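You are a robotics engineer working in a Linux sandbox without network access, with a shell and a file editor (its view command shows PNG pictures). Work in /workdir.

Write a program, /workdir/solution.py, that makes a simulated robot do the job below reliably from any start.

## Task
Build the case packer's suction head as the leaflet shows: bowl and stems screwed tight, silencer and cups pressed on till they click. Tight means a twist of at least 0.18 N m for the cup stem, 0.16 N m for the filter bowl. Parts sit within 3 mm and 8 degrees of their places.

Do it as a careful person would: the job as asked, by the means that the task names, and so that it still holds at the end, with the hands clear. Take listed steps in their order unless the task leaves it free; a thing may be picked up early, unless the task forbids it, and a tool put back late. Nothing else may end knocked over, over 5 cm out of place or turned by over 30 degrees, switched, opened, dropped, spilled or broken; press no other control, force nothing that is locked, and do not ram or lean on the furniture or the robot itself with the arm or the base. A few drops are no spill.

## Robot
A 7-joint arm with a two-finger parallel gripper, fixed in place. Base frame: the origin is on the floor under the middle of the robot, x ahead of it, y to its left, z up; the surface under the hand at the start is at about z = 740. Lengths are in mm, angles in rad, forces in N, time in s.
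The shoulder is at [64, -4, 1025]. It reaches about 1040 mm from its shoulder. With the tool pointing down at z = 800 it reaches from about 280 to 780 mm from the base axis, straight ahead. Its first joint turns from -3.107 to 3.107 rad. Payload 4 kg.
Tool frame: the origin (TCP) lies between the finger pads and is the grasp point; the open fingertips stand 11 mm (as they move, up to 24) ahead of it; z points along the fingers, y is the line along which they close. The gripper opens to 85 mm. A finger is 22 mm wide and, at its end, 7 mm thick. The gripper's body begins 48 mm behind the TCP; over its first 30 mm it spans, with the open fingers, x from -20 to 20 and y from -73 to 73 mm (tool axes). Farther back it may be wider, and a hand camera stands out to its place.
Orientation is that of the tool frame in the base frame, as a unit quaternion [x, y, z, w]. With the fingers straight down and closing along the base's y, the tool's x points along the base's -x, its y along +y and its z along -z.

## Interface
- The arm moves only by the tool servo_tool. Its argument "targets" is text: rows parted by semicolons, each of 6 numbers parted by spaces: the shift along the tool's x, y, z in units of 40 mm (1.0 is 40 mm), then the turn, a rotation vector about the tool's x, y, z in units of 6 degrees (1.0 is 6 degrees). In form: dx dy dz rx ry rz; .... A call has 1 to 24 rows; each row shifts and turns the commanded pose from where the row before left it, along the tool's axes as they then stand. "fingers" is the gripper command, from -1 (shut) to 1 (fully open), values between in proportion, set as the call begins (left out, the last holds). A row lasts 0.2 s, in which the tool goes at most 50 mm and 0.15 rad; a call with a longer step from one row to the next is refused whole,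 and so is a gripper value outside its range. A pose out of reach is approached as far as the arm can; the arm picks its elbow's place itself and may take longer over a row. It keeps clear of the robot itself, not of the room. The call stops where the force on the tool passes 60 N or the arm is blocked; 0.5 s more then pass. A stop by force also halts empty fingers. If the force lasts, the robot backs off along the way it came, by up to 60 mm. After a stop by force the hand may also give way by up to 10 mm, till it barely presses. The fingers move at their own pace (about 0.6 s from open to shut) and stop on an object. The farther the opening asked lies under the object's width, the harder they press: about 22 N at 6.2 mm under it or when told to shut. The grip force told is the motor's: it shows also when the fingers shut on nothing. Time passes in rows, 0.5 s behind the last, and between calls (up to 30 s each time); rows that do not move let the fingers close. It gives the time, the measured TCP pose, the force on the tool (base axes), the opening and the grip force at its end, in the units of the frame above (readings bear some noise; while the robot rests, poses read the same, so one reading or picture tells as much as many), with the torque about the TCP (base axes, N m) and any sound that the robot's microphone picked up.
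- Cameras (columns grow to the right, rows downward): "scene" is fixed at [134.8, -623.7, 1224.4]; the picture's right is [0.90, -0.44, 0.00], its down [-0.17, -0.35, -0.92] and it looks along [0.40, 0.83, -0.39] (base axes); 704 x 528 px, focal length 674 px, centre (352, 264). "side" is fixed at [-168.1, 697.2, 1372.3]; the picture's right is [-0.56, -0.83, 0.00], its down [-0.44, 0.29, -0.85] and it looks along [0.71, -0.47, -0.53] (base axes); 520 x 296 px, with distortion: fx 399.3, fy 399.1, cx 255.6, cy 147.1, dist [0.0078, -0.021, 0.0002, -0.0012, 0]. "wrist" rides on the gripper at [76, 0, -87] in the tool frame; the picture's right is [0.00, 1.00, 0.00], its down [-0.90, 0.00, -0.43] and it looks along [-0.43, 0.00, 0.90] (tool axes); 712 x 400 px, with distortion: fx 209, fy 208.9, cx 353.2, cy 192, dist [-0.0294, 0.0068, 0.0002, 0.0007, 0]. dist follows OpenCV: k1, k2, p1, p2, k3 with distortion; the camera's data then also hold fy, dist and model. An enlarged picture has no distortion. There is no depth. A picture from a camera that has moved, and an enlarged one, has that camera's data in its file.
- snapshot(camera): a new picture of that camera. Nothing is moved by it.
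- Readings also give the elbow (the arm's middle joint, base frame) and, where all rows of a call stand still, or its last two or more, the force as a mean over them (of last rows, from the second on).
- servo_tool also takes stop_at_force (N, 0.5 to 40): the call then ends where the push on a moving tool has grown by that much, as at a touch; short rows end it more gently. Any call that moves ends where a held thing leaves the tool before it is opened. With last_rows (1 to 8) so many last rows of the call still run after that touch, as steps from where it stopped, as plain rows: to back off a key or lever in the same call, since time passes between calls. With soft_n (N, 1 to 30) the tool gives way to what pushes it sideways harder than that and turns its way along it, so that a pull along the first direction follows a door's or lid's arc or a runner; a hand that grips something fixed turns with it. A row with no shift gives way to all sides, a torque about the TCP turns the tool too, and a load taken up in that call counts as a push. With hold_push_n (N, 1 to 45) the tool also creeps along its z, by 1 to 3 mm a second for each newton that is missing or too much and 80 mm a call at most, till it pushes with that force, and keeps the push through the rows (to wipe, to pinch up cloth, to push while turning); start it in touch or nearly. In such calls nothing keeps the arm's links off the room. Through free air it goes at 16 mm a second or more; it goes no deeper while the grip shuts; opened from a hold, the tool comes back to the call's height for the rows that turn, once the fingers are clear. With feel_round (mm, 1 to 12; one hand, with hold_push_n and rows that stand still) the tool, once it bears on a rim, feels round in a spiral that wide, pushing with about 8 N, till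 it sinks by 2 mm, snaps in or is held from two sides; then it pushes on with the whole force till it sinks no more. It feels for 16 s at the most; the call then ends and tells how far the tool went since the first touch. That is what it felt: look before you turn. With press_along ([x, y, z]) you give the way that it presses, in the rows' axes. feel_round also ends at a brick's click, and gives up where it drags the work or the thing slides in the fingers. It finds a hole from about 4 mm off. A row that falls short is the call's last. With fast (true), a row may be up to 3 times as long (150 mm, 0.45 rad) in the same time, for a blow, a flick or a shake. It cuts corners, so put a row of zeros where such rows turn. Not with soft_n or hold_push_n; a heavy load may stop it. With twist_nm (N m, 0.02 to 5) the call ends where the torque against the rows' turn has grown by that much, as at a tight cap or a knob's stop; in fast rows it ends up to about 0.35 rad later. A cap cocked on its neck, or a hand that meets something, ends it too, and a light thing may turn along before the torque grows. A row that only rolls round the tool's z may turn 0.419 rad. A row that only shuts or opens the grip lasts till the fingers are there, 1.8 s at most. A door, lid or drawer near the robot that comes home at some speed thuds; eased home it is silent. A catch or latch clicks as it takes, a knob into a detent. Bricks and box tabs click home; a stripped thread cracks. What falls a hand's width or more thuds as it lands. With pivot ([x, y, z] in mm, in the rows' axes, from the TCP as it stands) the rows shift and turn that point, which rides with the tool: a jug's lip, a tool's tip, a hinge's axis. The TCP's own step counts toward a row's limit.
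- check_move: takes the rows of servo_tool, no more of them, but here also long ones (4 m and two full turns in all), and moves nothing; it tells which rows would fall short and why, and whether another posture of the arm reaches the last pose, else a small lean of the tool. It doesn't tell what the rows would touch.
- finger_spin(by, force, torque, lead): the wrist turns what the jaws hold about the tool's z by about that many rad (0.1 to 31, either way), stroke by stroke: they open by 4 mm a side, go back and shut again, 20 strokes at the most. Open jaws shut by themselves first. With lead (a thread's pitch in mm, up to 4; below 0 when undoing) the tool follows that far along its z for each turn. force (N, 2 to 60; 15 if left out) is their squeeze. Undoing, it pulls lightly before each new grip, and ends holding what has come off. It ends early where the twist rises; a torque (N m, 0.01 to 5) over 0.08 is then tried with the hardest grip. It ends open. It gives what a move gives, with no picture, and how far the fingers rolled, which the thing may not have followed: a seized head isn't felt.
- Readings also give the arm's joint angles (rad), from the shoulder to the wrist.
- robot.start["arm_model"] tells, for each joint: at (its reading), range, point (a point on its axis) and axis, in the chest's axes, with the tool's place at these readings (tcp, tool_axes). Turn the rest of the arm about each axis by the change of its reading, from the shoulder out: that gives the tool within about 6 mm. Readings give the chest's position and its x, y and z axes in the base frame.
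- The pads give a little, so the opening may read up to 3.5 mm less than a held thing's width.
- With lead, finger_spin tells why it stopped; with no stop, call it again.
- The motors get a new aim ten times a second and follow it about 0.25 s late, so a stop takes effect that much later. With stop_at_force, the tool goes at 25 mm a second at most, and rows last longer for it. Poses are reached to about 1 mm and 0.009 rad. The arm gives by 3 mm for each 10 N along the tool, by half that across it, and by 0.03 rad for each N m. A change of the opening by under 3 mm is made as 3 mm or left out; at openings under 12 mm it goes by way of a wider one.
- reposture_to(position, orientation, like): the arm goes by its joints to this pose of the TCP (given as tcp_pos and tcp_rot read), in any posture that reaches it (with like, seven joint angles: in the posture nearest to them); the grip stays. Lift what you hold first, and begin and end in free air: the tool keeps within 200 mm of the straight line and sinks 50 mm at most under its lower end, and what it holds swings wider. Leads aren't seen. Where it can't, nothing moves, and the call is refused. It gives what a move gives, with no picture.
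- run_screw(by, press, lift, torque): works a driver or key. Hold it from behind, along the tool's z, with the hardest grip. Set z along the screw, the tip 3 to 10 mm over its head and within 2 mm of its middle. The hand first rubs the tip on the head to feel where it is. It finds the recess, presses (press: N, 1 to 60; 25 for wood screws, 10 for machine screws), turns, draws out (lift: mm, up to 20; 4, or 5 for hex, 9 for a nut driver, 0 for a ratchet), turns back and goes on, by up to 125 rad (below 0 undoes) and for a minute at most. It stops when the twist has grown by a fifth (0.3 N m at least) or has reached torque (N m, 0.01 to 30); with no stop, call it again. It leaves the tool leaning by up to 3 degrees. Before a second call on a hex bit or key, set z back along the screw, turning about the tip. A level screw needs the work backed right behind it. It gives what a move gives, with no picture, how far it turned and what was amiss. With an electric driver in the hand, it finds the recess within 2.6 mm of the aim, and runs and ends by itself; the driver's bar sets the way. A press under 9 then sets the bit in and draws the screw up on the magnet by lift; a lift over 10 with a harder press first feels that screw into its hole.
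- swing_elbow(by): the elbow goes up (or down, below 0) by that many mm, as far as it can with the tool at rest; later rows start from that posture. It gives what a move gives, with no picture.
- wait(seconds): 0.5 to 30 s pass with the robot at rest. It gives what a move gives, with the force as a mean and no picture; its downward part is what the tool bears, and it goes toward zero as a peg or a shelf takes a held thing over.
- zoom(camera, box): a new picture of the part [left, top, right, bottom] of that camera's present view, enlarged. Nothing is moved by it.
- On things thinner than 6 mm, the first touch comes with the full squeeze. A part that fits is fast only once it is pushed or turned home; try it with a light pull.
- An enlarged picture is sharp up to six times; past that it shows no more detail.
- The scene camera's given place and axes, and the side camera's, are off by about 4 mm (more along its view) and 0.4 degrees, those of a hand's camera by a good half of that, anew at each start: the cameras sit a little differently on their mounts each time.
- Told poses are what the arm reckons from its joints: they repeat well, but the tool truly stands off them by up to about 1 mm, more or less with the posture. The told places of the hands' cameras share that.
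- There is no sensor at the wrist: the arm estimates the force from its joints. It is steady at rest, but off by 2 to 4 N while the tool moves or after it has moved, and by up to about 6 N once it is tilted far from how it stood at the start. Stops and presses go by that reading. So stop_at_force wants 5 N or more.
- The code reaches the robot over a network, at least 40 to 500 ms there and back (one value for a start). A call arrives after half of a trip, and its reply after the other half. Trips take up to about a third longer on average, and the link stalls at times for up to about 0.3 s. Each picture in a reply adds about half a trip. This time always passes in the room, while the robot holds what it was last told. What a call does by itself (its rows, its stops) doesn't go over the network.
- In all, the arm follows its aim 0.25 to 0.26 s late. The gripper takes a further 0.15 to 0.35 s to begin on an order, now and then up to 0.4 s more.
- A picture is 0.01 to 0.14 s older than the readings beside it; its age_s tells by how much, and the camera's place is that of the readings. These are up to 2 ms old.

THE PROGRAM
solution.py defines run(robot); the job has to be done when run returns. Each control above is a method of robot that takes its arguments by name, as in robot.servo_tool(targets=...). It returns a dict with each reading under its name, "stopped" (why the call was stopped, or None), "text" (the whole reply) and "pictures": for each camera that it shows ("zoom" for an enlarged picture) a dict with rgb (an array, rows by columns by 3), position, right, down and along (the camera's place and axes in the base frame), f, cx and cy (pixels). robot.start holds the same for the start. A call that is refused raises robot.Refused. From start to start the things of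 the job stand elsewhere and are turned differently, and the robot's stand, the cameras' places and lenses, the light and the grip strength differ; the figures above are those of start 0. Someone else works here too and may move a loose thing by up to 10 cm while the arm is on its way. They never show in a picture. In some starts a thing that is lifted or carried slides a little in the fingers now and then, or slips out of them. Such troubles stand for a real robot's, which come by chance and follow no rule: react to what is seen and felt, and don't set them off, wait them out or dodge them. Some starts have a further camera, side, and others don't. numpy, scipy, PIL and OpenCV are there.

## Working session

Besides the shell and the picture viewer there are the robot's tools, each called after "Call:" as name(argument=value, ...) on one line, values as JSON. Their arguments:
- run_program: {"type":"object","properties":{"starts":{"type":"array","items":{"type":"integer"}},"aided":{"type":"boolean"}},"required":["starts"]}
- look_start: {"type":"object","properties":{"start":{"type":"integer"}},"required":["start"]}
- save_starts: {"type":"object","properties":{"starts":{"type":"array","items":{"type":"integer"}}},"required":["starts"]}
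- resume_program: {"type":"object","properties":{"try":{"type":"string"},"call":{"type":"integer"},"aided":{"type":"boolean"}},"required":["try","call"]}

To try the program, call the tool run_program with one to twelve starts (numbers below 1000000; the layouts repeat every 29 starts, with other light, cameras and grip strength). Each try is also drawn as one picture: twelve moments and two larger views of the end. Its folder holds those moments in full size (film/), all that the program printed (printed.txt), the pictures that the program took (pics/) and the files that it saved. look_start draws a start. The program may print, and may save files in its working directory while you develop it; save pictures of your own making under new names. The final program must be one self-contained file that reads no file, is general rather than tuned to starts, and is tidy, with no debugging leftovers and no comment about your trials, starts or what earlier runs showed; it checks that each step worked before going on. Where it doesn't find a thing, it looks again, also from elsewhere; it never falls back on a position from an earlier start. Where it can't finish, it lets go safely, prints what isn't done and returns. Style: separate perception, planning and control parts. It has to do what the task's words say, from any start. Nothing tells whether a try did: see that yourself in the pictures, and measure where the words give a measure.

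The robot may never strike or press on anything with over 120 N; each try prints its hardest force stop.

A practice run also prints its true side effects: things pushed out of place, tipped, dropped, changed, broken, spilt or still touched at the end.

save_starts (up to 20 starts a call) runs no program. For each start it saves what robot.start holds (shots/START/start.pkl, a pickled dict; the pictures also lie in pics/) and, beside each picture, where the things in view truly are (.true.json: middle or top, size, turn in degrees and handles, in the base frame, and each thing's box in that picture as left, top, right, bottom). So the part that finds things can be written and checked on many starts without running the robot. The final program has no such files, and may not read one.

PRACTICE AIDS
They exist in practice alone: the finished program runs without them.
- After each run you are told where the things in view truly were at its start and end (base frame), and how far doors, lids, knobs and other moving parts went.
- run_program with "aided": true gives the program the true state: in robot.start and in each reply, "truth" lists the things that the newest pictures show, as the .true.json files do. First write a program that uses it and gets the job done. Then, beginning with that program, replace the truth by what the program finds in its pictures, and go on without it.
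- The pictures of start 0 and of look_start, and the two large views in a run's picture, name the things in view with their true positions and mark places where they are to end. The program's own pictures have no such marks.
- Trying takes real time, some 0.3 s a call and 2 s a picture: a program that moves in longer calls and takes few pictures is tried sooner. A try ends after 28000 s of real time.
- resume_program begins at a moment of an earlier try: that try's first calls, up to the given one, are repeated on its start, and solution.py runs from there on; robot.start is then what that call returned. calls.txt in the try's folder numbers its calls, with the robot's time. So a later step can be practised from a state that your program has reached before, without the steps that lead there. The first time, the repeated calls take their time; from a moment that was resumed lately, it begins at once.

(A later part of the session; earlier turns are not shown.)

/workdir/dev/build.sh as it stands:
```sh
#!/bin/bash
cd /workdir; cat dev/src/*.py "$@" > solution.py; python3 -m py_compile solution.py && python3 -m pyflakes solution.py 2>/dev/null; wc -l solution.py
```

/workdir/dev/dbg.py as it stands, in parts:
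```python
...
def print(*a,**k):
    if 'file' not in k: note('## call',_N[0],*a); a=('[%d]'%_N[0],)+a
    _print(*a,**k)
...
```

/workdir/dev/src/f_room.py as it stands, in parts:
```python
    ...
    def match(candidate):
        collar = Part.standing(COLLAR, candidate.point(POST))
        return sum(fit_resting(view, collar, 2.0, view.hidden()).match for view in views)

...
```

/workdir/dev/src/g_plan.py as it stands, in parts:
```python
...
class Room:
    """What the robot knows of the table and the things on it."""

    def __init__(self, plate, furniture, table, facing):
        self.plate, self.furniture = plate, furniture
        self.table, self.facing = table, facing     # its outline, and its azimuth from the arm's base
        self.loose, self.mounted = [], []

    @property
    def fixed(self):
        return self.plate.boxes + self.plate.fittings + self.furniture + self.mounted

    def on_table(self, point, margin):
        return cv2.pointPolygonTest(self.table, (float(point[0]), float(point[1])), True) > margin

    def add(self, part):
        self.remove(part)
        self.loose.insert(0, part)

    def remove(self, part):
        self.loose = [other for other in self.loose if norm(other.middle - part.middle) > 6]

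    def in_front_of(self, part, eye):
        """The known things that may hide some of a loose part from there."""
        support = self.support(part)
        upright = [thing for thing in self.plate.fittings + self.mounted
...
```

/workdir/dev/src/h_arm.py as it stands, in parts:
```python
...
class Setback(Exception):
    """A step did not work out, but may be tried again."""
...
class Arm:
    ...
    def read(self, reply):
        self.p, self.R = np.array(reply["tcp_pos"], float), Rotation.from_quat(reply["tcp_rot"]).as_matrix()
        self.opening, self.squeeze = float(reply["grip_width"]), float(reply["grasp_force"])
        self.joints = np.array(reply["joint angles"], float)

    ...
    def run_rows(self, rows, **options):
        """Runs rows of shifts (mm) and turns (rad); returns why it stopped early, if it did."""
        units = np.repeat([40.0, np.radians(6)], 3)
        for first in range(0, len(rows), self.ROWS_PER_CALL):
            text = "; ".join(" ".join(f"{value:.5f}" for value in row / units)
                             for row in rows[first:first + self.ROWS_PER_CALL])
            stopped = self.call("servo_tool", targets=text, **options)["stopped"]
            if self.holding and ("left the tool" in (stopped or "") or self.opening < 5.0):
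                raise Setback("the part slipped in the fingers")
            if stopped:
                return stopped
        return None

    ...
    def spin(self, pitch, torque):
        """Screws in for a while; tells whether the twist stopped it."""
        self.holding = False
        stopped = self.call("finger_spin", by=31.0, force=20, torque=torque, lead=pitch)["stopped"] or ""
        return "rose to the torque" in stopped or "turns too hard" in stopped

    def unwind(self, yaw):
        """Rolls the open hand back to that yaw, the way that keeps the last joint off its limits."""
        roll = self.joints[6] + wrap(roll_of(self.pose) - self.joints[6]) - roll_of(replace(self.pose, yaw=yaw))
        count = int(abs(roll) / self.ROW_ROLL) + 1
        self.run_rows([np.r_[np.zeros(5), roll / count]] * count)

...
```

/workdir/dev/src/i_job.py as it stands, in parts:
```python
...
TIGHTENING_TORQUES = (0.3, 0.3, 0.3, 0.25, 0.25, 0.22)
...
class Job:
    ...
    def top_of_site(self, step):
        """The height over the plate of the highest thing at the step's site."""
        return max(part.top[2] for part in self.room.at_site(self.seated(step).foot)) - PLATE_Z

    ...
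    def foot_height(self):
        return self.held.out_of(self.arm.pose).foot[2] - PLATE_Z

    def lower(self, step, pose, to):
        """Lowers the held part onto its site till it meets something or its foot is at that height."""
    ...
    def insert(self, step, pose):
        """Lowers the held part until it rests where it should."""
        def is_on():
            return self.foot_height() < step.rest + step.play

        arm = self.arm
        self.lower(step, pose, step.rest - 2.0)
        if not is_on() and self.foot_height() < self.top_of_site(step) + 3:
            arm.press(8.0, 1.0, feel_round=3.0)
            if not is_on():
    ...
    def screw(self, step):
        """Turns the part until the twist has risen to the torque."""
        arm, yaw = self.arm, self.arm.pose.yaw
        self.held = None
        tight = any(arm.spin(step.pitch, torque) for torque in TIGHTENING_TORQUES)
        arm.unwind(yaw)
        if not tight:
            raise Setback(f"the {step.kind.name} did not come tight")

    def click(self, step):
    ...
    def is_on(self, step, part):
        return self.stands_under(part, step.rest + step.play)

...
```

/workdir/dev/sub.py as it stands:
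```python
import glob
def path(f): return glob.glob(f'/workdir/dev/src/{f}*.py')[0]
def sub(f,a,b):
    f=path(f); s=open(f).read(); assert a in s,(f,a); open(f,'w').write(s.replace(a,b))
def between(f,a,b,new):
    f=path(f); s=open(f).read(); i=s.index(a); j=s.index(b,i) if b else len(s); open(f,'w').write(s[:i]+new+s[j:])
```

```bash
cd /workdir; cat dev/lg.sh; grep -E "^(21[4-9]|22[0-6]|23[01]) " runs/034_start55/log.txt | cut -c1-420; echo; grep -nE "^(35[5-9]|36[0-9]|37[0-5]) " runs/034_start50/log.txt | cut -c1-420
```

```text
#!/bin/bash
# lg.sh run from to [width]  (call numbers)
awk -v a=$2 -v b=$3 '/^[0-9]+ /{n=$1} n>=a&&n<=b' /workdir/runs/$1*/log.txt | sed -E 's/ \| q: \[[^]]*\]//; s/np.float64//g; s/array//g; s/np.(True|False)_/\1/g; s/<<module>//; s/<_run_code//; s/travel<travel/travel/; s/ \| T: \[[^]]*\]//; s/(<[a-z_]+)(<[a-z_]+)+/\1/; s/ \([0-9.]+s\)$//; s/: the force on the tool changed.*/ FORCE/; s/.stop_at_force./saf/; s/suction |spacer |filter |dust |cup (stem)/\1/; s/  +/ /g; s/, / /g' | cut -c1-${4:-170}
214 servo travel<travel<align {'n': 7} 547.9 | [522.9, -328.6, 876.7] | F: [0.0, -0.3, -1.2] | T: [0.08, -0.13, 0.05] | w: 26.0 | g: 21.8 | q: [-0.972, 0.871, -0.717, 1.283, 0.574, 1.187, -0.654]
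215 zoom align pic 75 
216 servo creep<lower {'stop_at_force': 8.0, 'n': 8} 551.7 | [523.4, -328.5, 843.6] | F: [-0.6, 0.2, 0.7] | T: [0.09, -0.18, 0.13] | w: 26.0 | g: 22.1 | q: [-0.963, 0.913, -0.691, 1.309, 0.586, 1.126, -0.663]
217 servo lower<insert {'stop_at_force': 6.0, 'n': 10} 554.6 | [523.8, -328.7, 831.4] | F: [0.2, 1.3, 2.8] | T: [0.13, -0.01, 0.17] | w: 26.0 | g: 21.6 | q: [-0.951, 0.923, -0.672, 1.325, 0.6, 1.096, -0.677]
218 finge spin<screw<fasten {'by': 31.0, 'force': 20, 'torque': 0.3, 'lead': 1.5} 617.2 | [522.8, -327.9, 828.5] | F: [2.0, -0.3, 0.7] | T: [0.11, 0.09, 0.05] | w: 39.2 | g: 0.0 | q: [-0.194, 0.937, 0.846, 1.374, -0.733, 1.15, -2.901] | fingers rolled: 15.708 | strokes: 6
219 finge spin<screw<fasten {'by': 31.0, 'force': 20, 'torque': 0.3, 'lead': 1.5} 678.2 | [524.7, -328.9, 826.9] | F: [0.6, -0.6, -0.6] | T: [0.1, -0.04, 0.23] | w: 40.0 | g: 0.0 | q: [-0.171, 0.962, 0.895, 1.367, -0.764, 1.173, -2.892] | fingers rolled: 12.566 | strokes: 5
220 finge spin<screw<fasten {'by': 31.0, 'force': 20, 'torque': 0.3, 'lead': 1.5} 749.7 | [523.1, -327.7, 827.8] | F: [-0.6, -0.9, 0.4] | T: [0.2, -0.14, 0.08] | w: 40.0 | g: 0.0 | q: [-0.166, 0.958, 0.902, 1.374, -0.768, 1.171, -2.864] | fingers rolled: 9.442 | strokes: 8
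221 finge spin<screw<fasten {'by': 31.0, 'force': 20, 'torque': 0.25, 'lead': 1.5} 810.5 | [523.5, -327.6, 828.2] | F: [0.1, -0.2, -0.2] | T: [0.23, -0.15, 0.17] | w: 39.2 | g: 0.0 | q: [-0.017, 1.379, 1.681, 1.375, -1.4, 1.714, -2.932] | fingers rolled: 3.491 | strokes: 8
222 finge spin<screw<fasten {'by': 31.0, 'force': 20, 'torque': 0.25, 'lead': 1.5} 827.2 | [515.6, -305.3, 815.8] | F: [-0.9, 0.1, 0.3] | T: [0.11, -0.08, 0.05] | w: 0.0 | g: 17.8 | q: [-0.023, 1.093, 1.206, 1.457, -1.038, 1.316, 0.117] | fingers rolled: 0.0 | strokes: 0 | stopped: the grip shut on nothing
223 finge spin<screw<fasten {'by': 31.0, 'force': 20, 'torque': 0.22, 'lead': 1.5} 829.6 | [515.6, -305.3, 815.8] | F: [-0.8, 0.2, 0.1] | T: [0.1, -0.07, 0.05] | w: 0.0 | g: 17.9 | q: [-0.023, 1.093, 1.206, 1.457, -1.038, 1.316, 0.117] | fingers rolled: 0.0 | strokes: 0 | stopped: the jaws are shut, and hold nothing
224 servo unwind<screw<fasten {'n': 1} 830.8 | [512.5, -304.6, 815.4] | F: [-6.4, 1.8, 0.2] | T: [0.43, -0.34, -0.03] | w: 0.0 | g: 17.6 | q: [-0.096, 0.984, 0.991, 1.463, -0.869, 1.183, 0.351]
225 wait wait<resume {'seconds': 2.0} 833.7 | [512.6, -304.6, 815.4] | F: [-5.9, 1.9, -0.2] | T: [0.43, -0.33, -0.03] | w: 0.0 | g: 18.1 | q: [-0.096, 0.984, 0.991, 1.463, -0.869, 1.183, 0.349]
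226 servo travel<travel<revisit<finish {'fingers': 0.08, 'n': 4} 835.5 | [525.6, -328.2, 902.2] | F: [0.6, 0.1, -0.2] | T: [0.09, -0.09, 0.12] | w: 46.4 | g: 0.1 | q: [-0.122, 0.913, 1.056, 1.278, -0.777, 1.368, 0.267]
230 servo grip<grasp<finish<resume {'fingers': -1.0, 'n': 1} 844.2 | [522.9, -327.8, 825.9] | F: [0.6, 0.2, 0.9] | T: [0.12, -0.16, 0.23] | w: 25.2 | g: 21.6 | q: [-0.136, 1.004, 1.0, 1.37, -0.857, 1.23, 0.325]
231 finge spin<screw<fasten<finish<resume {'by': 31.0, 'force': 20, 'torque': 0.3, 'lead': 1.5} 865.6 | [523.6, -328.4, 826.3] | F: [0.5, 0.4, 1.5] | T: [0.04, -0.14, 0.16] | w: 38.4 | g: 0.1 | q: [-0.049, 1.164, 1.321, 1.365, -1.114, 1.435, -2.663] | fingers rolled: 2.775 | strokes: 3 | stopped: the twist at the wrist rose to the torque asked for

620:355 zoom measure_held<take<fetch pic 111 
624:356 servo travel<travel<align {'n': 12} 1005.0 | [552.1, -289.1, 876.6] | F: [-1.1, 0.7, -1.1] | T: [-0.1, -0.3, -0.12] | w: 25.8 | g: 36.7 | q: [-0.478, 0.766, 0.105, 1.274, -0.08, 1.11, 0.059]
625:357 zoom align pic 112 
632:358 servo creep<lower {'stop_at_force': 8.0, 'n': 7} 1008.2 | [552.9, -288.6, 842.7] | F: [0.1, -0.4, 1.4] | T: [0.13, -0.1, -0.14] | w: 25.8 | g: 36.2 | q: [-0.482, 0.803, 0.099, 1.319, -0.089, 1.023, 0.066]
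633:359 servo lower<insert {'stop_at_force': 6.0, 'n': 9} 1011.0 | [553.1, -288.6, 833.1] | F: [-1.3, 0.4, 1.8] | T: [0.14, -0.12, -0.19] | w: 25.8 | g: 37.0 | q: [-0.473, 0.819, 0.105, 1.323, -0.082, 1.007, 0.058] | stopped in row 9: the force on the tool changed by as much as was asked; the commanded pose now lies on the row's line, as far along as the tool got
635:360 finge spin<screw<fasten {'by': 31.0, 'force': 20, 'torque': 0.3, 'lead': 1.5} 1033.8 | [552.9, -289.3, 831.2] | F: [-0.1, -0.2, 0.8] | T: [0.11, -0.19, -0.12] | w: 0.0 | g: 30.0 | q: [-0.445, 0.822, 0.148, 1.325, -0.11, 1.005, -0.096] | fingers rolled: 3.316 | strokes: 2 | stopped: the grip shut on nothing
636:361 finge spin<screw<fasten {'by': 31.0, 'force': 20, 'torque': 0.3, 'lead': 1.5} 1036.1 | [552.9, -289.3, 831.2] | F: [-0.1, 0.1, 0.6] | T: [0.08, -0.17, -0.14] | w: 0.0 | g: 30.4 | q: [-0.445, 0.822, 0.148, 1.325, -0.11, 1.005, -0.096] | fingers rolled: 0.0 | strokes: 0 | stopped: the jaws are shut, and hold nothing
637:362 finge spin<screw<fasten {'by': 31.0, 'force': 20, 'torque': 0.3, 'lead': 1.5} 1038.3 | [552.9, -289.3, 831.1] | F: [-0.1, 0.1, 0.8] | T: [0.07, -0.18, -0.14] | w: 0.0 | g: 30.0 | q: [-0.445, 0.822, 0.148, 1.325, -0.11, 1.005, -0.096] | fingers rolled: 0.0 | strokes: 0 | stopped: the jaws are shut, and hold nothing
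638:363 finge spin<screw<fasten {'by': 31.0, 'force': 20, 'torque': 0.25, 'lead': 1.5} 1040.6 | [552.9, -289.3, 831.2] | F: [-0.1, 0.0, 0.7] | T: [0.08, -0.2, -0.11] | w: 0.0 | g: 30.2 | q: [-0.445, 0.822, 0.148, 1.325, -0.11, 1.005, -0.096] | fingers rolled: 0.0 | strokes: 0 | stopped: the jaws are shut, and hold nothing
639:364 finge spin<screw<fasten {'by': 31.0, 'force': 20, 'torque': 0.25, 'lead': 1.5} 1042.8 | [552.9, -289.3, 831.1] | F: [-0.1, -0.1, 0.6] | T: [0.09, -0.17, -0.13] | w: 0.0 | g: 29.9 | q: [-0.445, 0.822, 0.148, 1.325, -0.11, 1.005, -0.096] | fingers rolled: 0.0 | strokes: 0 | stopped: the jaws are shut, and hold nothing
640:365 finge spin<screw<fasten {'by': 31.0, 'force': 20, 'torque': 0.22, 'lead': 1.5} 1045.0 | [552.9, -289.3, 831.2] | F: [-0.1, 0.1, 0.7] | T: [0.05, -0.18, -0.13] | w: 0.0 | g: 29.7 | q: [-0.445, 0.822, 0.148, 1.325, -0.11, 1.005, -0.096] | fingers rolled: 0.0 | strokes: 0 | stopped: the jaws are shut, and hold nothing
641:366 servo unwind<screw<fasten {'n': 1} 1046.0 | [553.6, -288.7, 831.6] | F: [-0.1, -0.2, -1.1] | T: [0.09, -0.17, -0.19] | w: 0.0 | g: 29.3 | q: [-0.468, 0.82, 0.103, 1.326, -0.072, 1.0, 0.051]
643:367 wait wait<resume {'seconds': 2.0} 1048.7 | [553.1, -289.0, 831.1] | F: [-0.2, 0.1, -0.8] | T: [0.07, -0.22, -0.17] | w: 0.0 | g: 29.8 | q: [-0.469, 0.82, 0.105, 1.326, -0.073, 1.0, 0.049]
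644:368 servo travel<travel<revisit<finish {'fingers': 0.08, 'n': 4} 1050.2 | [552.3, -288.4, 901.3] | F: [1.2, 0.1, -0.1] | T: [0.07, 0.01, -0.24] | w: 45.9 | g: 0.0 | q: [-0.478, 0.737, 0.103, 1.246, -0.073, 1.164, 0.054]
645:369 zoom examine<revisit<finish<resume pic 113 
649:370 servo travel<travel<nudge {'fingers': 0.65, 'n': 13} 1054.5 | [551.7, -288.1, 900.8] | F: [0.8, -0.8, 0.4] | T: [0.14, -0.09, -0.19] | w: 70.0 | g: 0.1 | q: [-0.675, 0.759, -0.281, 1.241, 0.209, 1.173, 1.429]
650:371 servo creep<nudge {'stop_at_force': 8.0, 'n': 14} 1058.1 | [552.1, -288.9, 832.3] | F: [-0.6, 0.0, 0.9] | T: [0.15, -0.22, -0.21] | w: 70.0 | g: 0.1 | q: [-0.67, 0.84, -0.264, 1.318, 0.232, 1.016, 1.41]
651:372 servo grip<nudge<revisit<finish {'fingers': -0.35, 'n': 1} 1059.9 | [552.9, -289.0, 832.5] | F: [0.6, 0.7, 0.4] | T: [-0.01, -0.02, -0.2] | w: 27.5 | g: 0.1 | q: [-0.67, 0.841, -0.264, 1.314, 0.232, 1.018, 1.41]
652:373 wait wait<nudge<revisit<finish<resume {'seconds': 0.5} 1061.1 | [552.9, -289.0, 832.6] | F: [0.6, 0.6, 0.5] | T: [0.02, -0.01, -0.21] | w: 27.5 | g: 0.1 | q: [-0.67, 0.841, -0.264, 1.314, 0.232, 1.018, 1.41]
653:374 servo grip<nudge<revisit<finish {'fingers': 0.08, 'n': 1} 1062.5 | [552.9, -289.0, 832.6] | F: [0.5, 0.6, 0.3] | T: [0.0, -0.02, -0.18] | w: 45.6 | g: 0.1 | q: [-0.67, 0.841, -0.264, 1.314, 0.232, 1.018, 1.41]
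654:375 servo nudge<revisit<finish {'n': 3} 1064.0 | [552.3, -288.6, 902.1] | F: [0.5, 0.0, -1.5] | T: [0.02, -0.11, -0.14] | w: 45.6 | g: 0.0 | q: [-0.681, 0.759, -0.284, 1.236, 0.204, 1.176, 1.435]
```

```bash
cd /workdir; cat > dev/spins.py <<'E'
import sys,glob,re,collections
import numpy as np
rows=[]
for r in sorted(sum((glob.glob(f'/workdir/runs/{p}_start*/log.txt') for p in sys.argv[1:]),[])):
    cur=[];g=0;p0=None
    for l in open(r):
        if not re.match(r'\d+ ',l): continue
        m=re.search(r'\| \[([^]]*)\].*w: (\S+) \| g: (\S+) \| q: \[([^]]*)\]',l)
        if not m: continue
        p=np.array(eval(m[1])); q=eval(m[4])
        if ' finge' in l[:12]:
            cur.append((float(re.search(r'rolled: (\S+)',l)[1]),int(re.search(r'strokes: (\d+)',l)[1]),q[2],q[6],np.hypot(*(p-p0)[:2]),p[2],'T' if 'rose to' in l else '?' if 'stopped' in l else '.',l.split()[0],'1.5}' in l))
        elif 'unwind' in l and cur and cur[-1][6]!='T' and len(cur)<6 and 'UNW' in sys.argv: pass
        else:
            if cur: rows.append((r.split('/')[-2],g,q0,cur)); cur=[]
            p0=p; g=float(m[3]); q0=q
print(len(rows),collections.Counter(''.join(c[6] for c in r[3]) for r in rows))
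for run,g,q0,cur in rows:
    if len(cur)>3 or max(abs(c[2]) for c in cur)>1.3 or max(c[4] for c in cur)>2.5:
        print(run,'c'+cur[0][7],'g',g,'q3 %.1f q7 %.1f'%(q0[2],q0[6]),' | '.join('%.1f/%d q3 %.1f q7 %.1f off %.1f z%.1f %s'%c[:7] for c in cur))
for lo,hi in((0,24),(24,28),(28,34),(34,50)):
    R=[r for r in rows if lo<r[1]<=hi and r[3][0][8]]
    print(lo,hi,len(R),collections.Counter(len(r[3]) for r in R),'rolled %.1f'%np.mean([sum(c[0] for c in r[3]) for r in R]))
E
python3 dev/spins.py 027 029 030 031 034 | cut -c1-330
```

```text
243 Counter({'.T': 202, '..T': 26, '...T': 9, '??????': 2, '....T': 1, '..?': 1, '....??': 1, 'T': 1})
029_start41 c320 g 44.1 q3 0.1 q7 0.0 3.3/2 q3 0.1 q7 -0.1 off 3.5 z835.1 ? | 0.0/0 q3 0.1 q7 -0.1 off 3.5 z835.1 ? | 0.0/0 q3 0.1 q7 -0.1 off 3.5 z835.1 ? | 0.0/0 q3 0.1 q7 -0.1 off 3.5 z835.1 ? | 0.0/0 q3 0.1 q7 -0.1 off 3.5 z835.1 ? | 0.0/0 q3 0.1 q7 -0.1 off 3.5 z835.1 ?
029_start43 c199 g 21.4 q3 -0.9 q7 -0.9 15.9/6 q3 0.9 q7 -3.0 off 0.5 z829.0 . | 11.4/6 q3 0.6 q7 -2.0 off 0.5 z826.9 . | 8.0/8 q3 0.3 q7 -1.2 off 2.4 z828.0 . | 0.0/2 q3 0.3 q7 -1.2 off 2.4 z828.1 T
029_start43 c270 g 21.1 q3 0.0 q7 0.0 16.1/6 q3 0.9 q7 -2.8 off 0.4 z828.3 . | 10.4/6 q3 0.4 q7 -1.1 off 0.8 z827.2 . | 6.4/8 q3 0.5 q7 -1.3 off 0.1 z828.1 . | 4.3/7 q3 0.7 q7 -2.0 off 0.5 z828.9 T
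029_start48 c115 g 19.8 q3 -0.4 q7 -0.3 15.9/6 q3 0.7 q7 -2.9 off 0.4 z825.5 . | 2.7/3 q3 0.5 q7 -2.0 off 3.8 z825.0 T
029_start48 c224 g 19.8 q3 -0.7 q7 -0.7 15.7/6 q3 0.8 q7 -2.9 off 0.5 z827.8 . | 12.6/5 q3 0.8 q7 -2.9 off 0.3 z825.9 . | 9.2/5 q3 0.8 q7 -2.6 off 0.4 z826.0 . | 12.9/5 q3 0.8 q7 -2.9 off 0.9 z826.6 . | 2.2/3 q3 0.4 q7 -1.3 off 0.2 z827.1 T
029_start48 c267 g 19.6 q3 -0.4 q7 -0.2 15.7/6 q3 0.6 q7 -2.8 off 0.7 z828.5 . | 12.6/5 q3 0.7 q7 -2.8 off 0.6 z825.5 . | 12.6/5 q3 0.7 q7 -2.8 off 0.9 z825.2 . | 2.6/4 q3 0.5 q7 -2.3 off 1.5 z825.1 T
029_start48 c351 g 19.8 q3 -0.0 q7 0.0 15.7/6 q3 0.7 q7 -2.8 off 0.2 z827.0 . | 12.6/5 q3 0.7 q7 -2.8 off 0.4 z823.6 . | 10.5/6 q3 0.7 q7 -2.8 off 1.6 z822.4 . | 6.5/7 q3 0.1 q7 -0.5 off 0.1 z822.5 T
030_start61 c264 g 22.6 q3 1.1 q7 -2.3 16.2/6 q3 1.2 q7 -2.8 off 0.4 z827.9 . | 12.6/5 q3 1.2 q7 -2.8 off 1.4 z825.5 . | 6.3/6 q3 1.8 q7 -3.1 off 0.9 z825.5 . | 0.2/2 q3 1.5 q7 -0.3 off 1.9 z816.4 T
030_start61 c350 g 23.0 q3 -0.0 q7 -0.0 15.7/6 q3 0.7 q7 -2.8 off 0.4 z827.9 . | 12.6/6 q3 0.7 q7 -2.9 off 0.4 z825.8 . | 9.4/6 q3 0.7 q7 -2.8 off 0.5 z825.6 . | 2.6/5 q3 0.7 q7 -2.8 off 0.3 z824.9 T
031_start60 c355 g 22.6 q3 -0.2 q7 -0.1 15.5/6 q3 0.6 q7 -2.7 off 0.3 z827.3 . | 10.6/6 q3 0.3 q7 -1.0 off 0.4 z825.8 . | 8.0/8 q3 0.7 q7 -2.8 off 0.8 z826.0 . | 0.2/2 q3 0.1 q7 -0.2 off 0.9 z826.0 T
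031_start61 c272 g 22.3 q3 -0.1 q7 0.2 16.1/6 q3 0.8 q7 -2.8 off 0.4 z828.2 . | 11.9/6 q3 0.6 q7 -2.2 off 0.4 z826.3 . | 10.1/8 q3 0.8 q7 -3.0 off 0.3 z826.7 . | 4.3/7 q3 -0.4 q7 1.3 off 0.4 z827.2 T
034_start50 c360 g 37.0 q3 0.1 q7 0.1 3.3/2 q3 0.1 q7 -0.1 off 0.7 z831.2 ? | 0.0/0 q3 0.1 q7 -0.1 off 0.7 z831.2 ? | 0.0/0 q3 0.1 q7 -0.1 off 0.7 z831.1 ? | 0.0/0 q3 0.1 q7 -0.1 off 0.7 z831.2 ? | 0.0/0 q3 0.1 q7 -0.1 off 0.7 z831.1 ? | 0.0/0 q3 0.1 q7 -0.1 off 0.7 z831.2 ?
034_start54 c256 g 38.1 q3 -0.1 q7 -0.1 15.9/6 q3 0.8 q7 -2.9 off 2.6 z825.6 . | 9.7/6 q3 0.1 q7 -0.4 off 1.5 z822.6 T
034_start55 c218 g 21.6 q3 -0.7 q7 -0.7 15.7/6 q3 0.8 q7 -2.9 off 1.3 z828.5 . | 12.6/5 q3 0.9 q7 -2.9 off 0.9 z826.9 . | 9.4/8 q3 0.9 q7 -2.9 off 1.2 z827.8 . | 3.5/8 q3 1.7 q7 -2.9 off 1.1 z828.2 . | 0.0/0 q3 1.2 q7 0.1 off 24.8 z815.8 ? | 0.0/0 q3 1.2 q7 0.1 off 24.8 z815.8 ?
034_start55 c231 g 21.6 q3 1.0 q7 0.3 2.8/3 q3 1.3 q7 -2.7 off 0.9 z826.3 T
034_start55 c272 g 22.1 q3 -0.6 q7 -0.3 15.4/6 q3 0.6 q7 -2.6 off 0.9 z827.5 . | 11.2/6 q3 0.1 q7 -0.3 off 0.6 z826.0 . | 7.0/8 q3 0.5 q7 -1.3 off 0.9 z826.3 . | 4.2/6 q3 0.5 q7 -1.6 off 0.6 z827.6 T
0 24 62 Counter({2: 28, 3: 22, 4: 9, 5: 1, 6: 1, 1: 1}) rolled 29.3
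24 28 43 Counter({2: 38, 3: 5}) rolled 25.7
28 34 14 Counter({2: 14}) rolled 25.4
34 50 76 Counter({2: 74, 6: 2}) rolled 24.8
```

```bash
cd /workdir; dev/lg.sh 034_start50 350 410 200 | grep -v "^ fit" | grep -v "finge spin"; grep -n "pic 11[2-9]" runs/034_start50/log.txt | head
```

```text
350 servo travel<close_in {'fingers': -0.01 'n': 8} 993.2 | [515.2 70.5 828.7] | F: [-0.6 -1.0 1.9] | w: 42.2 | g: 0.1
351 zoom close_in<fetch pic 110 
352 servo creep<reach {saf: 8.0 'n': 13} 997.4 | [514.9 70.0 769.5] | F: [0.8 1.0 1.7] | w: 42.2 | g: 0.1
353 servo grip<grasp {'fingers': -1.0 'n': 1} 999.4 | [514.7 70.0 769.2] | F: [0.7 1.3 1.5] | w: 25.8 | g: 36.4
354 servo take<fetch {'n': 3} 1000.8 | [514.7 68.9 828.5] | F: [1.2 -0.7 -2.5] | w: 25.8 | g: 36.8
355 zoom measure_held<take pic 111 
 measure_held True held [-0.82 -0.08 4.2 ] [-0. 0. -1.]
356 servo travel<align {'n': 12} 1005.0 | [552.1 -289.1 876.6] | F: [-1.1 0.7 -1.1] | w: 25.8 | g: 36.7
357 zoom align pic 112 
 measure_held True held [-0.76 -0.08 4.2 ] [-0. 0. -1.]
 adjust_plate (([ 594.87 -200.22]) (90.02) '' 0.0)
 site_offset [ 0.37 -0.22 0. ]
358 servo creep<lower {saf: 8.0 'n': 7} 1008.2 | [552.9 -288.6 842.7] | F: [0.1 -0.4 1.4] | w: 25.8 | g: 36.2
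359 servo lower<insert {saf: 6.0 'n': 9} 1011.0 | [553.1 -288.6 833.1] | F: [-1.3 0.4 1.8] | w: 25.8 | g: 37.0 | stopped in row 9 FORCE
 lower foot 15.9
366 servo unwind<screw {'n': 1} 1046.0 | [553.6 -288.7 831.6] | F: [-0.1 -0.2 -1.1] | w: 0.0 | g: 29.3
## call 366 Setback: the stem did not come tight.
367 wait wait<resume {'seconds': 2.0} 1048.7 | [553.1 -289.0 831.1] | F: [-0.2 0.1 -0.8] | w: 0.0 | g: 29.8
368 servo travel<revisit {'fingers': 0.08 'n': 4} 1050.2 | [552.3 -288.4 901.3] | F: [1.2 0.1 -0.1] | w: 45.9 | g: 0.0
369 zoom examine<revisit pic 113 
 examine None
370 servo travel<nudge {'fingers': 0.65 'n': 13} 1054.5 | [551.7 -288.1 900.8] | F: [0.8 -0.8 0.4] | w: 70.0 | g: 0.1
371 servo creep<nudge {saf: 8.0 'n': 14} 1058.1 | [552.1 -288.9 832.3] | F: [-0.6 0.0 0.9] | w: 70.0 | g: 0.1
372 servo grip<nudge {'fingers': -0.35 'n': 1} 1059.9 | [552.9 -289.0 832.5] | F: [0.6 0.7 0.4] | w: 27.5 | g: 0.1
373 wait wait<nudge {'seconds': 0.5} 1061.1 | [552.9 -289.0 832.6] | F: [0.6 0.6 0.5] | w: 27.5 | g: 0.1
374 servo grip<nudge {'fingers': 0.08 'n': 1} 1062.5 | [552.9 -289.0 832.6] | F: [0.5 0.6 0.3] | w: 45.6 | g: 0.1
375 servo nudge<revisit {'n': 3} 1064.0 | [552.3 -288.6 902.1] | F: [0.5 0.0 -1.5] | w: 45.6 | g: 0.0
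 nudge True
376 zoom examine<revisit pic 114 
 examine None
377 servo travel<nudge {'fingers': 0.65 'n': 13} 1068.2 | [551.8 -288.4 901.2] | F: [0.5 -0.7 -0.8] | w: 70.7 | g: 0.0
378 servo creep<nudge {saf: 8.0 'n': 14} 1071.7 | [552.3 -288.2 830.9] | F: [0.2 -0.3 0.9] | w: 70.7 | g: 0.0
379 servo grip<nudge {'fingers': -0.35 'n': 1} 1073.7 | [552.3 -288.2 831.3] | F: [0.1 -0.4 0.9] | w: 27.5 | g: 0.0
380 wait wait<nudge {'seconds': 0.5} 1075.0 | [552.3 -288.2 831.3] | F: [0.2 -0.3 0.9] | w: 27.5 | g: 0.0
381 servo grip<nudge {'fingers': 0.08 'n': 1} 1076.3 | [552.3 -288.2 831.3] | F: [0.2 -0.3 0.9] | w: 46.2 | g: 0.0
382 servo nudge<revisit {'n': 3} 1077.6 | [551.7 -288.8 901.6] | F: [0.6 0.1 -1.2] | w: 46.2 | g: 0.0
 nudge True
383 zoom examine<revisit pic 115 
 examine None
384 servo travel<look_from {'fingers': 1.0 'n': 7} 1080.7 | [524.2 -288.5 911.4] | F: [1.0 0.5 0.0] | w: 85.3 | g: 0.1
385 snapshot look_from<look_around pic 116 
386 servo travel<look_from {'fingers': 1.0 'n': 10} 1083.9 | [539.6 -262.5 911.4] | F: [-0.2 -0.7 -0.8] | w: 85.3 | g: 0.1
387 snapshot look_from<look_around pic 117 
 update_parts cup [ 657. -355. 760.] up; cup [ 535. -381. 760.] up; cup [ 449. -246. 759.] up; strainer [ 725. -281. 750.] up; cup [ 364. -479. 760.] up; strainer [ 428. -393. 750.] up; stem [462. -70
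388 servo travel<view_plate {'fingers': 1.0 'n': 9} 1087.2 | [611.0 -175.6 936.0] | F: [0.0 0.3 -0.5] | w: 85.3 | g: 0.0
389 zoom view_plate<search_plate pic 118 
390 servo travel<view_plate {'fingers': 1.0 'n': 13} 1090.8 | [551.4 -279.6 935.3] | F: [0.6 1.6 -0.9] | w: 85.3 | g: 0.0
391 zoom view_plate<search_plate pic 119 
392 servo travel<view_plate {'fingers': 1.0 'n': 7} 1093.4 | [551.3 -85.7 936.9] | F: [1.3 -0.8 -0.3] | w: 85.3 | g: 0.0
393 zoom view_plate<search_plate pic 120 
394 servo travel<view_plate {'fingers': 1.0 'n': 13} 1097.2 | [579.3 -223.9 935.0] | F: [0.4 0.9 -0.2] | w: 85.3 | g: 0.2
395 zoom view_plate<search_plate pic 121 
 find_on_plate stem [ 603. -290. 801.] yaw-32
 choose stem [ 603. -290. 801.] yaw-32 roll -3 tilt 12 lean 12 end 0 slack 16 aside 0
396 servo travel<close_in {'fingers': -0.01 'n': 15} 1131.4 | [603.9 -289.8 854.7] | F: [0.1 0.0 0.6] | w: 41.5 | g: 0.0
397 zoom close_in<fetch pic 122 
398 servo creep<reach {saf: 8.0 'n': 8} 1134.5 | [597.3 -285.4 818.2] | F: [0.9 0.1 0.0] | w: 41.5 | g: 0.2
399 servo grip<grasp {'fingers': -1.0 'n': 1} 1136.3 | [597.3 -286.6 818.7] | F: [0.9 1.4 2.2] | w: 25.8 | g: 36.7
400 servo take<fetch {'n': 2} 1137.5 | [603.7 -289.4 852.7] | F: [1.4 0.7 -2.0] | w: 25.8 | g: 37.5
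401 zoom measure_held<take pic 123 
 measure_held True held [ 9.73 -0.56 16.4 ] [ 0.99 0. -0.17]
402 servo travel<hover {'n': 11} 1143.5 | [305.5 -273.5 800.4] | F: [0.6 0.6 -0.8] | w: 25.8 | g: 37.0
403 zoom measure_held<hover pic 124 
 measure_held True held [ 9.78 -0.57 16.4 ] [ 0.99 0. -0.17]
404 servo creep<set_down {saf: 8.0 'n': 5} 1146.1 | [305.0 -272.2 778.7] | F: [1.1 1.2 0.2] | w: 25.8 | g: 36.7
405 servo set_down<fetch {saf: 6.0 'n': 22} 1149.0 | [305.5 -272.4 770.8] | F: [0.3 -0.2 0.6] | w: 25.8 | g: 36.7 | stopped in row 11 FORCE
406 servo grip<release {'fingers': -0.11 'n': 1} 1150.2 | [305.5 -272.4 770.8] | F: [0.5 -0.3 0.4] | w: 38.1 | g: 0.1
407 servo let_go<set_down {'n': 2} 1151.4 | [310.0 -277.8 805.5] | F: [0.9 -0.5 -1.4] | w: 38.1 | g: 0.0
 choose stem [ 310. -277. 753.] yaw-48 roll -0 tilt 40 lean -52 end 0 slack 16 aside 0
408 servo travel<close_in {'fingers': -0.01 'n': 6} 1153.4 | [331.7 -300.2 804.2] | F: [-0.8 -0.3 1.1] | w: 42.2 | g: 0.0
409 zoom close_in<fetch pic 125 
410 servo creep<reach {saf: 8.0 'n': 11} 1157.2 | [310.3 -278.8 767.1] | F: [1.0 -0.1 2.2] | w: 42.2 | g: 0.1
625:357 zoom align pic 112 
645:369 zoom examine<revisit<finish<resume pic 113 
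656:376 zoom examine<revisit<finish<resume pic 114 
667:383 zoom examine<revisit<finish<resume pic 115 
672:385 snapshot look_from<look_around<resume pic 116 
674:387 snapshot look_from<look_around<resume pic 117 
677:389 zoom view_plate<search_plate<resume pic 118 
679:391 zoom view_plate<search_plate<resume pic 119 
```

```bash
cd /workdir; cat > dev/feet.py <<'E'
import sys,glob,re,collections
import numpy as np
D=collections.defaultdict(list)
for r in sorted(sum((glob.glob(f'/workdir/runs/{p}_start*/log.txt') for p in sys.argv[1:]),[])):
    L=open(r).read().split('\n'); kind=None; off=None
    for i,l in enumerate(L):
        m=re.match(r'\s+choose (\w+)',l)
        if m: kind=m[1]
        m=re.search(r'site_offset (\[[^]]*\])',l)
        if m: off=m[1]
        m=re.search(r'lower foot (\S+)',l)
        if m:
            nxt=next((x for x in L[i+1:] if re.match(r'\d+ ',x)),'')
            D[kind].append((float(m[1]),'F' if 'stopped' in L[i-1] else '-',r.split('/')[-2],L[i-1].split()[0],off,' '.join(nxt.split()[1:3])[:22]+(' NOTHING' if 'nothing' in nxt else '')))
for k,v in D.items():
    f=np.array([x[0] for x in v]); print(k,len(v),'pct',np.percentile(f,[0,5,25,50,75,95,100]).round(1),'force-stopped',sum(x[1]=='F' for x in v))
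    for x in sorted(v)[::-1][:(12 if k=='stem' else 5)]: print('    ',*x)
E
python3 dev/feet.py 027 029 030 031 034
```

```text
element 48 pct [-0.5 -0.3 -0.1  0.   0.1  0.4 14.7] force-stopped 8
     14.7 F 030_start60 78 [ 0.52 -0.41  0.  ] servo press<insert
     5.8 F 029_start41 78 [-0.06 -0.34  0.  ] servo grip<release<con
     0.4 F 034_start49 94 [-0.23 -0.06  0.  ] servo grip<release<con
     0.3 - 034_start56 82 [ 0.01 -0.06  0.  ] servo grip<release<con
     0.3 - 030_start63 78 [-0.09 -0.18  0.  ] servo grip<release<con
bowl 48 pct [6.  6.1 6.2 6.3 6.5 6.7 8.4] force-stopped 20
     8.4 F 030_start65 91 [0.35 0.   0.  ] finge spin<screw<faste
     6.8 F 031_start45 90 [ 0.51 -0.15  0.  ] finge spin<screw<faste
     6.7 F 029_start47 90 [-0.4  -0.66  0.  ] finge spin<screw<faste
     6.7 - 034_start54 100 [ 0.37 -0.33  0.  ] finge spin<screw<faste
     6.7 - 031_start72 98 [ 0.6  -0.17  0.  ] finge spin<screw<faste
silencer 48 pct [ 6.4  6.8  7.1  7.2  7.3  7.6 15.4] force-stopped 24
     15.4 F 034_start27 135 [-0.07 -0.55  0.  ] servo press<insert
     7.6 F 034_start53 134 [-0.37 -0.86  0.  ] servo press<click<fast
     7.6 F 034_start52 161 [ 0.13 -0.38  0.  ] servo press<click<fast
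     7.5 F 030_start63 131 [-0.07 -0.51  0.  ] servo press<click<fast
     7.5 - 034_start51 149 [-0.19 -0.76  0.  ] servo press<click<fast
ring 192 pct [-0.6 -0.3 -0.2  0.   0.1  0.4 16.8] force-stopped 49
     16.8 F 034_start50 194 [1.15 0.65 0.  ] servo press<insert
     16.0 F 030_start63 197 [ 0.48 -0.93  0.  ] servo press<insert
     16.0 F 029_start41 158 [0.95 0.56 0.  ] servo press<insert
     15.7 F 031_start45 174 [ 0.49 -0.79  0.  ] servo press<insert
     15.3 F 031_start71 171 [0.68 0.64 0.  ] servo press<insert
stem 194 pct [13.5 13.8 14.  14.2 14.3 14.8 17.2] force-stopped 37
     17.2 F 029_start40 267 [2.17 0.21 0.  ] servo press<insert
     16.8 F 034_start50 481 [0.84 0.22 0.  ] servo press<insert<res
     16.7 F 031_start71 275 [2.02 0.09 0.  ] servo press<insert
     15.9 F 034_start50 359 [ 0.37 -0.22  0.  ] finge spin<screw<faste NOTHING
     15.9 - 029_start37 378 [ 0.01 -0.59  0.  ] finge spin<screw<faste
     15.8 F 034_start54 337 [-0.75 -0.22  0.  ] finge spin<screw<faste
     15.7 - 031_start69 347 [-0.13 -0.19  0.  ] finge spin<screw<faste
     15.5 F 029_start44 306 [ 0.3  -0.65  0.  ] finge spin<screw<faste
     15.4 F 029_start45 288 [-0.15  0.2   0.  ] finge spin<screw<faste
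     14.9 - 031_start60 244 [-0.37 -0.04  0.  ] finge spin<screw<faste
     14.8 - 034_start26 379 [-0.55 -0.16  0.  ] finge spin<screw<faste
     14.8 - 031_start69 304 [-0.37 -0.12  0.  ] finge spin<screw<faste
strainer 192 pct [49.2 49.6 49.8 49.9 50.  51.1 56.4] force-stopped 27
     56.4 F 029_start41 448 [-0.1  -0.08  0.  ] servo press<insert
     56.2 F 029_start37 394 [ 0.03 -0.36  0.  ] servo press<insert
     55.9 F 030_start59 386 [ 0.05 -0.14  0.  ] servo press<insert
     55.8 F 034_start55 400 [-0.35 -0.25  0.  ] servo press<insert
     55.8 F 034_start53 349 [-0.24 -0.68  0.  ] servo press<insert
cup 192 pct [44.8 45.  45.3 45.5 46.4 53.9 57.4] force-stopped 43
     57.4 F 031_start77 488 [ 1.77 -0.15  0.  ] servo grip<release<sli
     57.1 F 029_start37 481 [ 0.04 -0.25  0.  ] servo grip<release<sli
     56.9 F 031_start62 612 [ 1.53 -0.28  0.  ] servo grip<release<sli
     56.8 F 029_start38 485 [ 1.17 -0.15  0.  ] servo grip<release<sli
     56.7 F 030_start62 546 [1.11 0.14 0.  ] servo grip<release<sli
```

```bash
cd /workdir; python3 - <<'E'
import sys; sys.path.insert(0,'dev')
from sub import sub
sub('i','''        tight = any(arm.spin(step.pitch, torque) for torque in TIGHTENING_TORQUES)
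        arm.unwind(yaw)
        if not tight:
            raise Setback(f"the {step.kind.name} did not come tight")
''','''        for torque in TIGHTENING_TORQUES:
            tight = arm.spin(step.pitch, torque)
            arm.unwind(yaw)
            if tight:
                return
            if arm.shut:
                break
        raise Setback(f"the {step.kind.name} did not come tight")
''')
sub('h','''    @property
    def grips(self):
        """Whether the fingers press on something."""
        return self.opening > 5.0 and self.squeeze > 0.7
''','''    @property
    def shut(self):
        """Whether the fingers have closed on nothing."""
        return self.opening < 5.0

    @property
    def grips(self):
        """Whether the fingers press on something."""
        return not self.shut and self.squeeze > 0.7
''')
sub('h','or self.opening < 5.0):','or self.shut):')
sub('i','''        def is_on():
            return self.foot_height() < step.rest + step.play

        arm = self.arm
        self.lower(step, pose, step.rest - 2.0)
        if not is_on() and self.foot_height() < self.top_of_site(step) + 3:
''','''        def is_on():
            return self.foot_height() < step.rest + step.play

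        arm = self.arm
        self.lower(step, pose, step.rest - 2.0)
        if step.rest + step.play / 2 < self.foot_height() < self.top_of_site(step) + 3:
''')
E
dev/build.sh dev/dbg.py; awk 'length>120' dev/src/*.py; dev/lg.sh 034_start28 1 760 140 | grep -E "DONE|choose" | cut -c1-120 | tail -42
```

```text
2370 solution.py
 choose stem [528. 261. 753.] yaw-40 roll -52 tilt 40 lean -52 end 0 slack 16 aside 0
 choose stem [562. 276. 765.] up roll 0 tilt 0 lean 0 end 0 slack 16 aside 0
 work_through DONE stem (88.0 43.0) t=586 real=675
 choose stem [752. -36. 753.] yaw20 roll 23 tilt 0 lean 0 end 0 slack 16 aside 0
 choose stem [520. 33. 753.] yaw4 roll -0 tilt 40 lean -52 end 0 slack 16 aside 0
 choose stem [659. 41. 765.] up roll 0 tilt 0 lean 0 end 0 slack 16 aside 0
 work_through DONE stem (88.0 -43.0) t=783 real=816
 choose stem [689. 170. 753.] yaw-40 roll -56 tilt 0 lean 0 end 0 slack 16 aside 0
 choose stem [520. 32. 753.] yaw4 roll 0 tilt 40 lean -52 end 0 slack 16 aside 0
 choose stem [620. 88. 765.] up roll 0 tilt 0 lean 0 end 0 slack 16 aside 0
 work_through DONE stem (-88.0 43.0) t=984 real=963
 choose stem [807. 184. 753.] yaw100 roll -5 tilt -24 lean -24 end 1 slack 16 aside 0
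 choose stem [689. 99. 753.] yaw99 roll 73 tilt 40 lean -52 end 0 slack 16 aside 0
 choose stem [689. 98. 765.] up roll 0 tilt 0 lean 0 end 0 slack 16 aside 0
 work_through DONE stem (-88.0 -43.0) t=1182 real=1104
 choose strainer [ 756. -338. 750.] up roll 33 tilt -12 lean -12 end 0 slack 16 aside 0
 choose strainer [444. -78. 750.] up roll 0 tilt 0 lean 0 end 0 slack 16 aside 0
 work_through DONE strainer (88.0 43.0) t=1224 real=1153
 choose strainer [ 563. -248. 750.] up roll 39 tilt -24 lean -24 end 0 slack 16 aside 7
 choose strainer [ 364. -319. 750.] up roll 0 tilt 0 lean 0 end 0 slack 16 aside 0
 work_through DONE strainer (88.0 -43.0) t=1273 real=1214
 choose strainer [ 730. -251. 750.] up roll 21 tilt -3 lean -3 end 0 slack 16 aside -8
 choose strainer [695. 44. 750.] up roll 0 tilt 0 lean 0 end 0 slack 16 aside 0
 work_through DONE strainer (-88.0 43.0) t=1363 real=1325
 choose strainer [ 249. -155. 746.] yaw-120 roll -43 tilt 40 lean -50 end 0 slack 16 aside 0
 choose strainer [250. -24. 750.] up roll 0 tilt 24 lean 24 end 0 slack 16 aside 0
 choose strainer [253. 73. 750.] up roll -44 tilt 40 lean 40 end 0 slack 16 aside 0
 choose strainer [ 250. -155. 746.] yaw-100 roll -33 tilt 40 lean -50 end 0 slack 16 aside 0
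 choose strainer [250. -26. 750.] up roll 0 tilt 24 lean 24 end 0 slack 16 aside 0
 choose strainer [ 830. -518. 750.] up roll 0 tilt -54 lean -54 end 0 slack 16 aside 0
 choose strainer [ 444. -537. 750.] up roll 0 tilt 0 lean 0 end 0 slack 16 aside 0
 work_through DONE strainer (-88.0 -43.0) t=1741 real=1733
 choose cup [ 482. -215. 760.] up roll 0 tilt 0 lean 0 end 0 slack 16 aside 0
 work_through DONE cup (88.0 43.0) t=1778 real=1765
 choose cup [ 468. -403. 760.] up roll 0 tilt 0 lean 0 end 0 slack 16 aside 0
 work_through DONE cup (88.0 -43.0) t=1818 real=1794
 choose cup [ 670. -407. 760.] up roll 0 tilt -12 lean -12 end 0 slack 16 aside 0
 choose cup [ 472. -355. 760.] up roll 0 tilt 0 lean 0 end 0 slack 16 aside 0
 work_through DONE cup (-88.0 43.0) t=1879 real=1843
 choose cup [ 814. -634. 760.] up roll 0 tilt -61 lean -61 end 0 slack 16 aside 0
 choose cup [ 521. -457. 760.] up roll 0 tilt 0 lean 0 end 0 slack 16 aside 0
 work_through DONE cup (-88.0 -43.0) t=1954 real=1905
```

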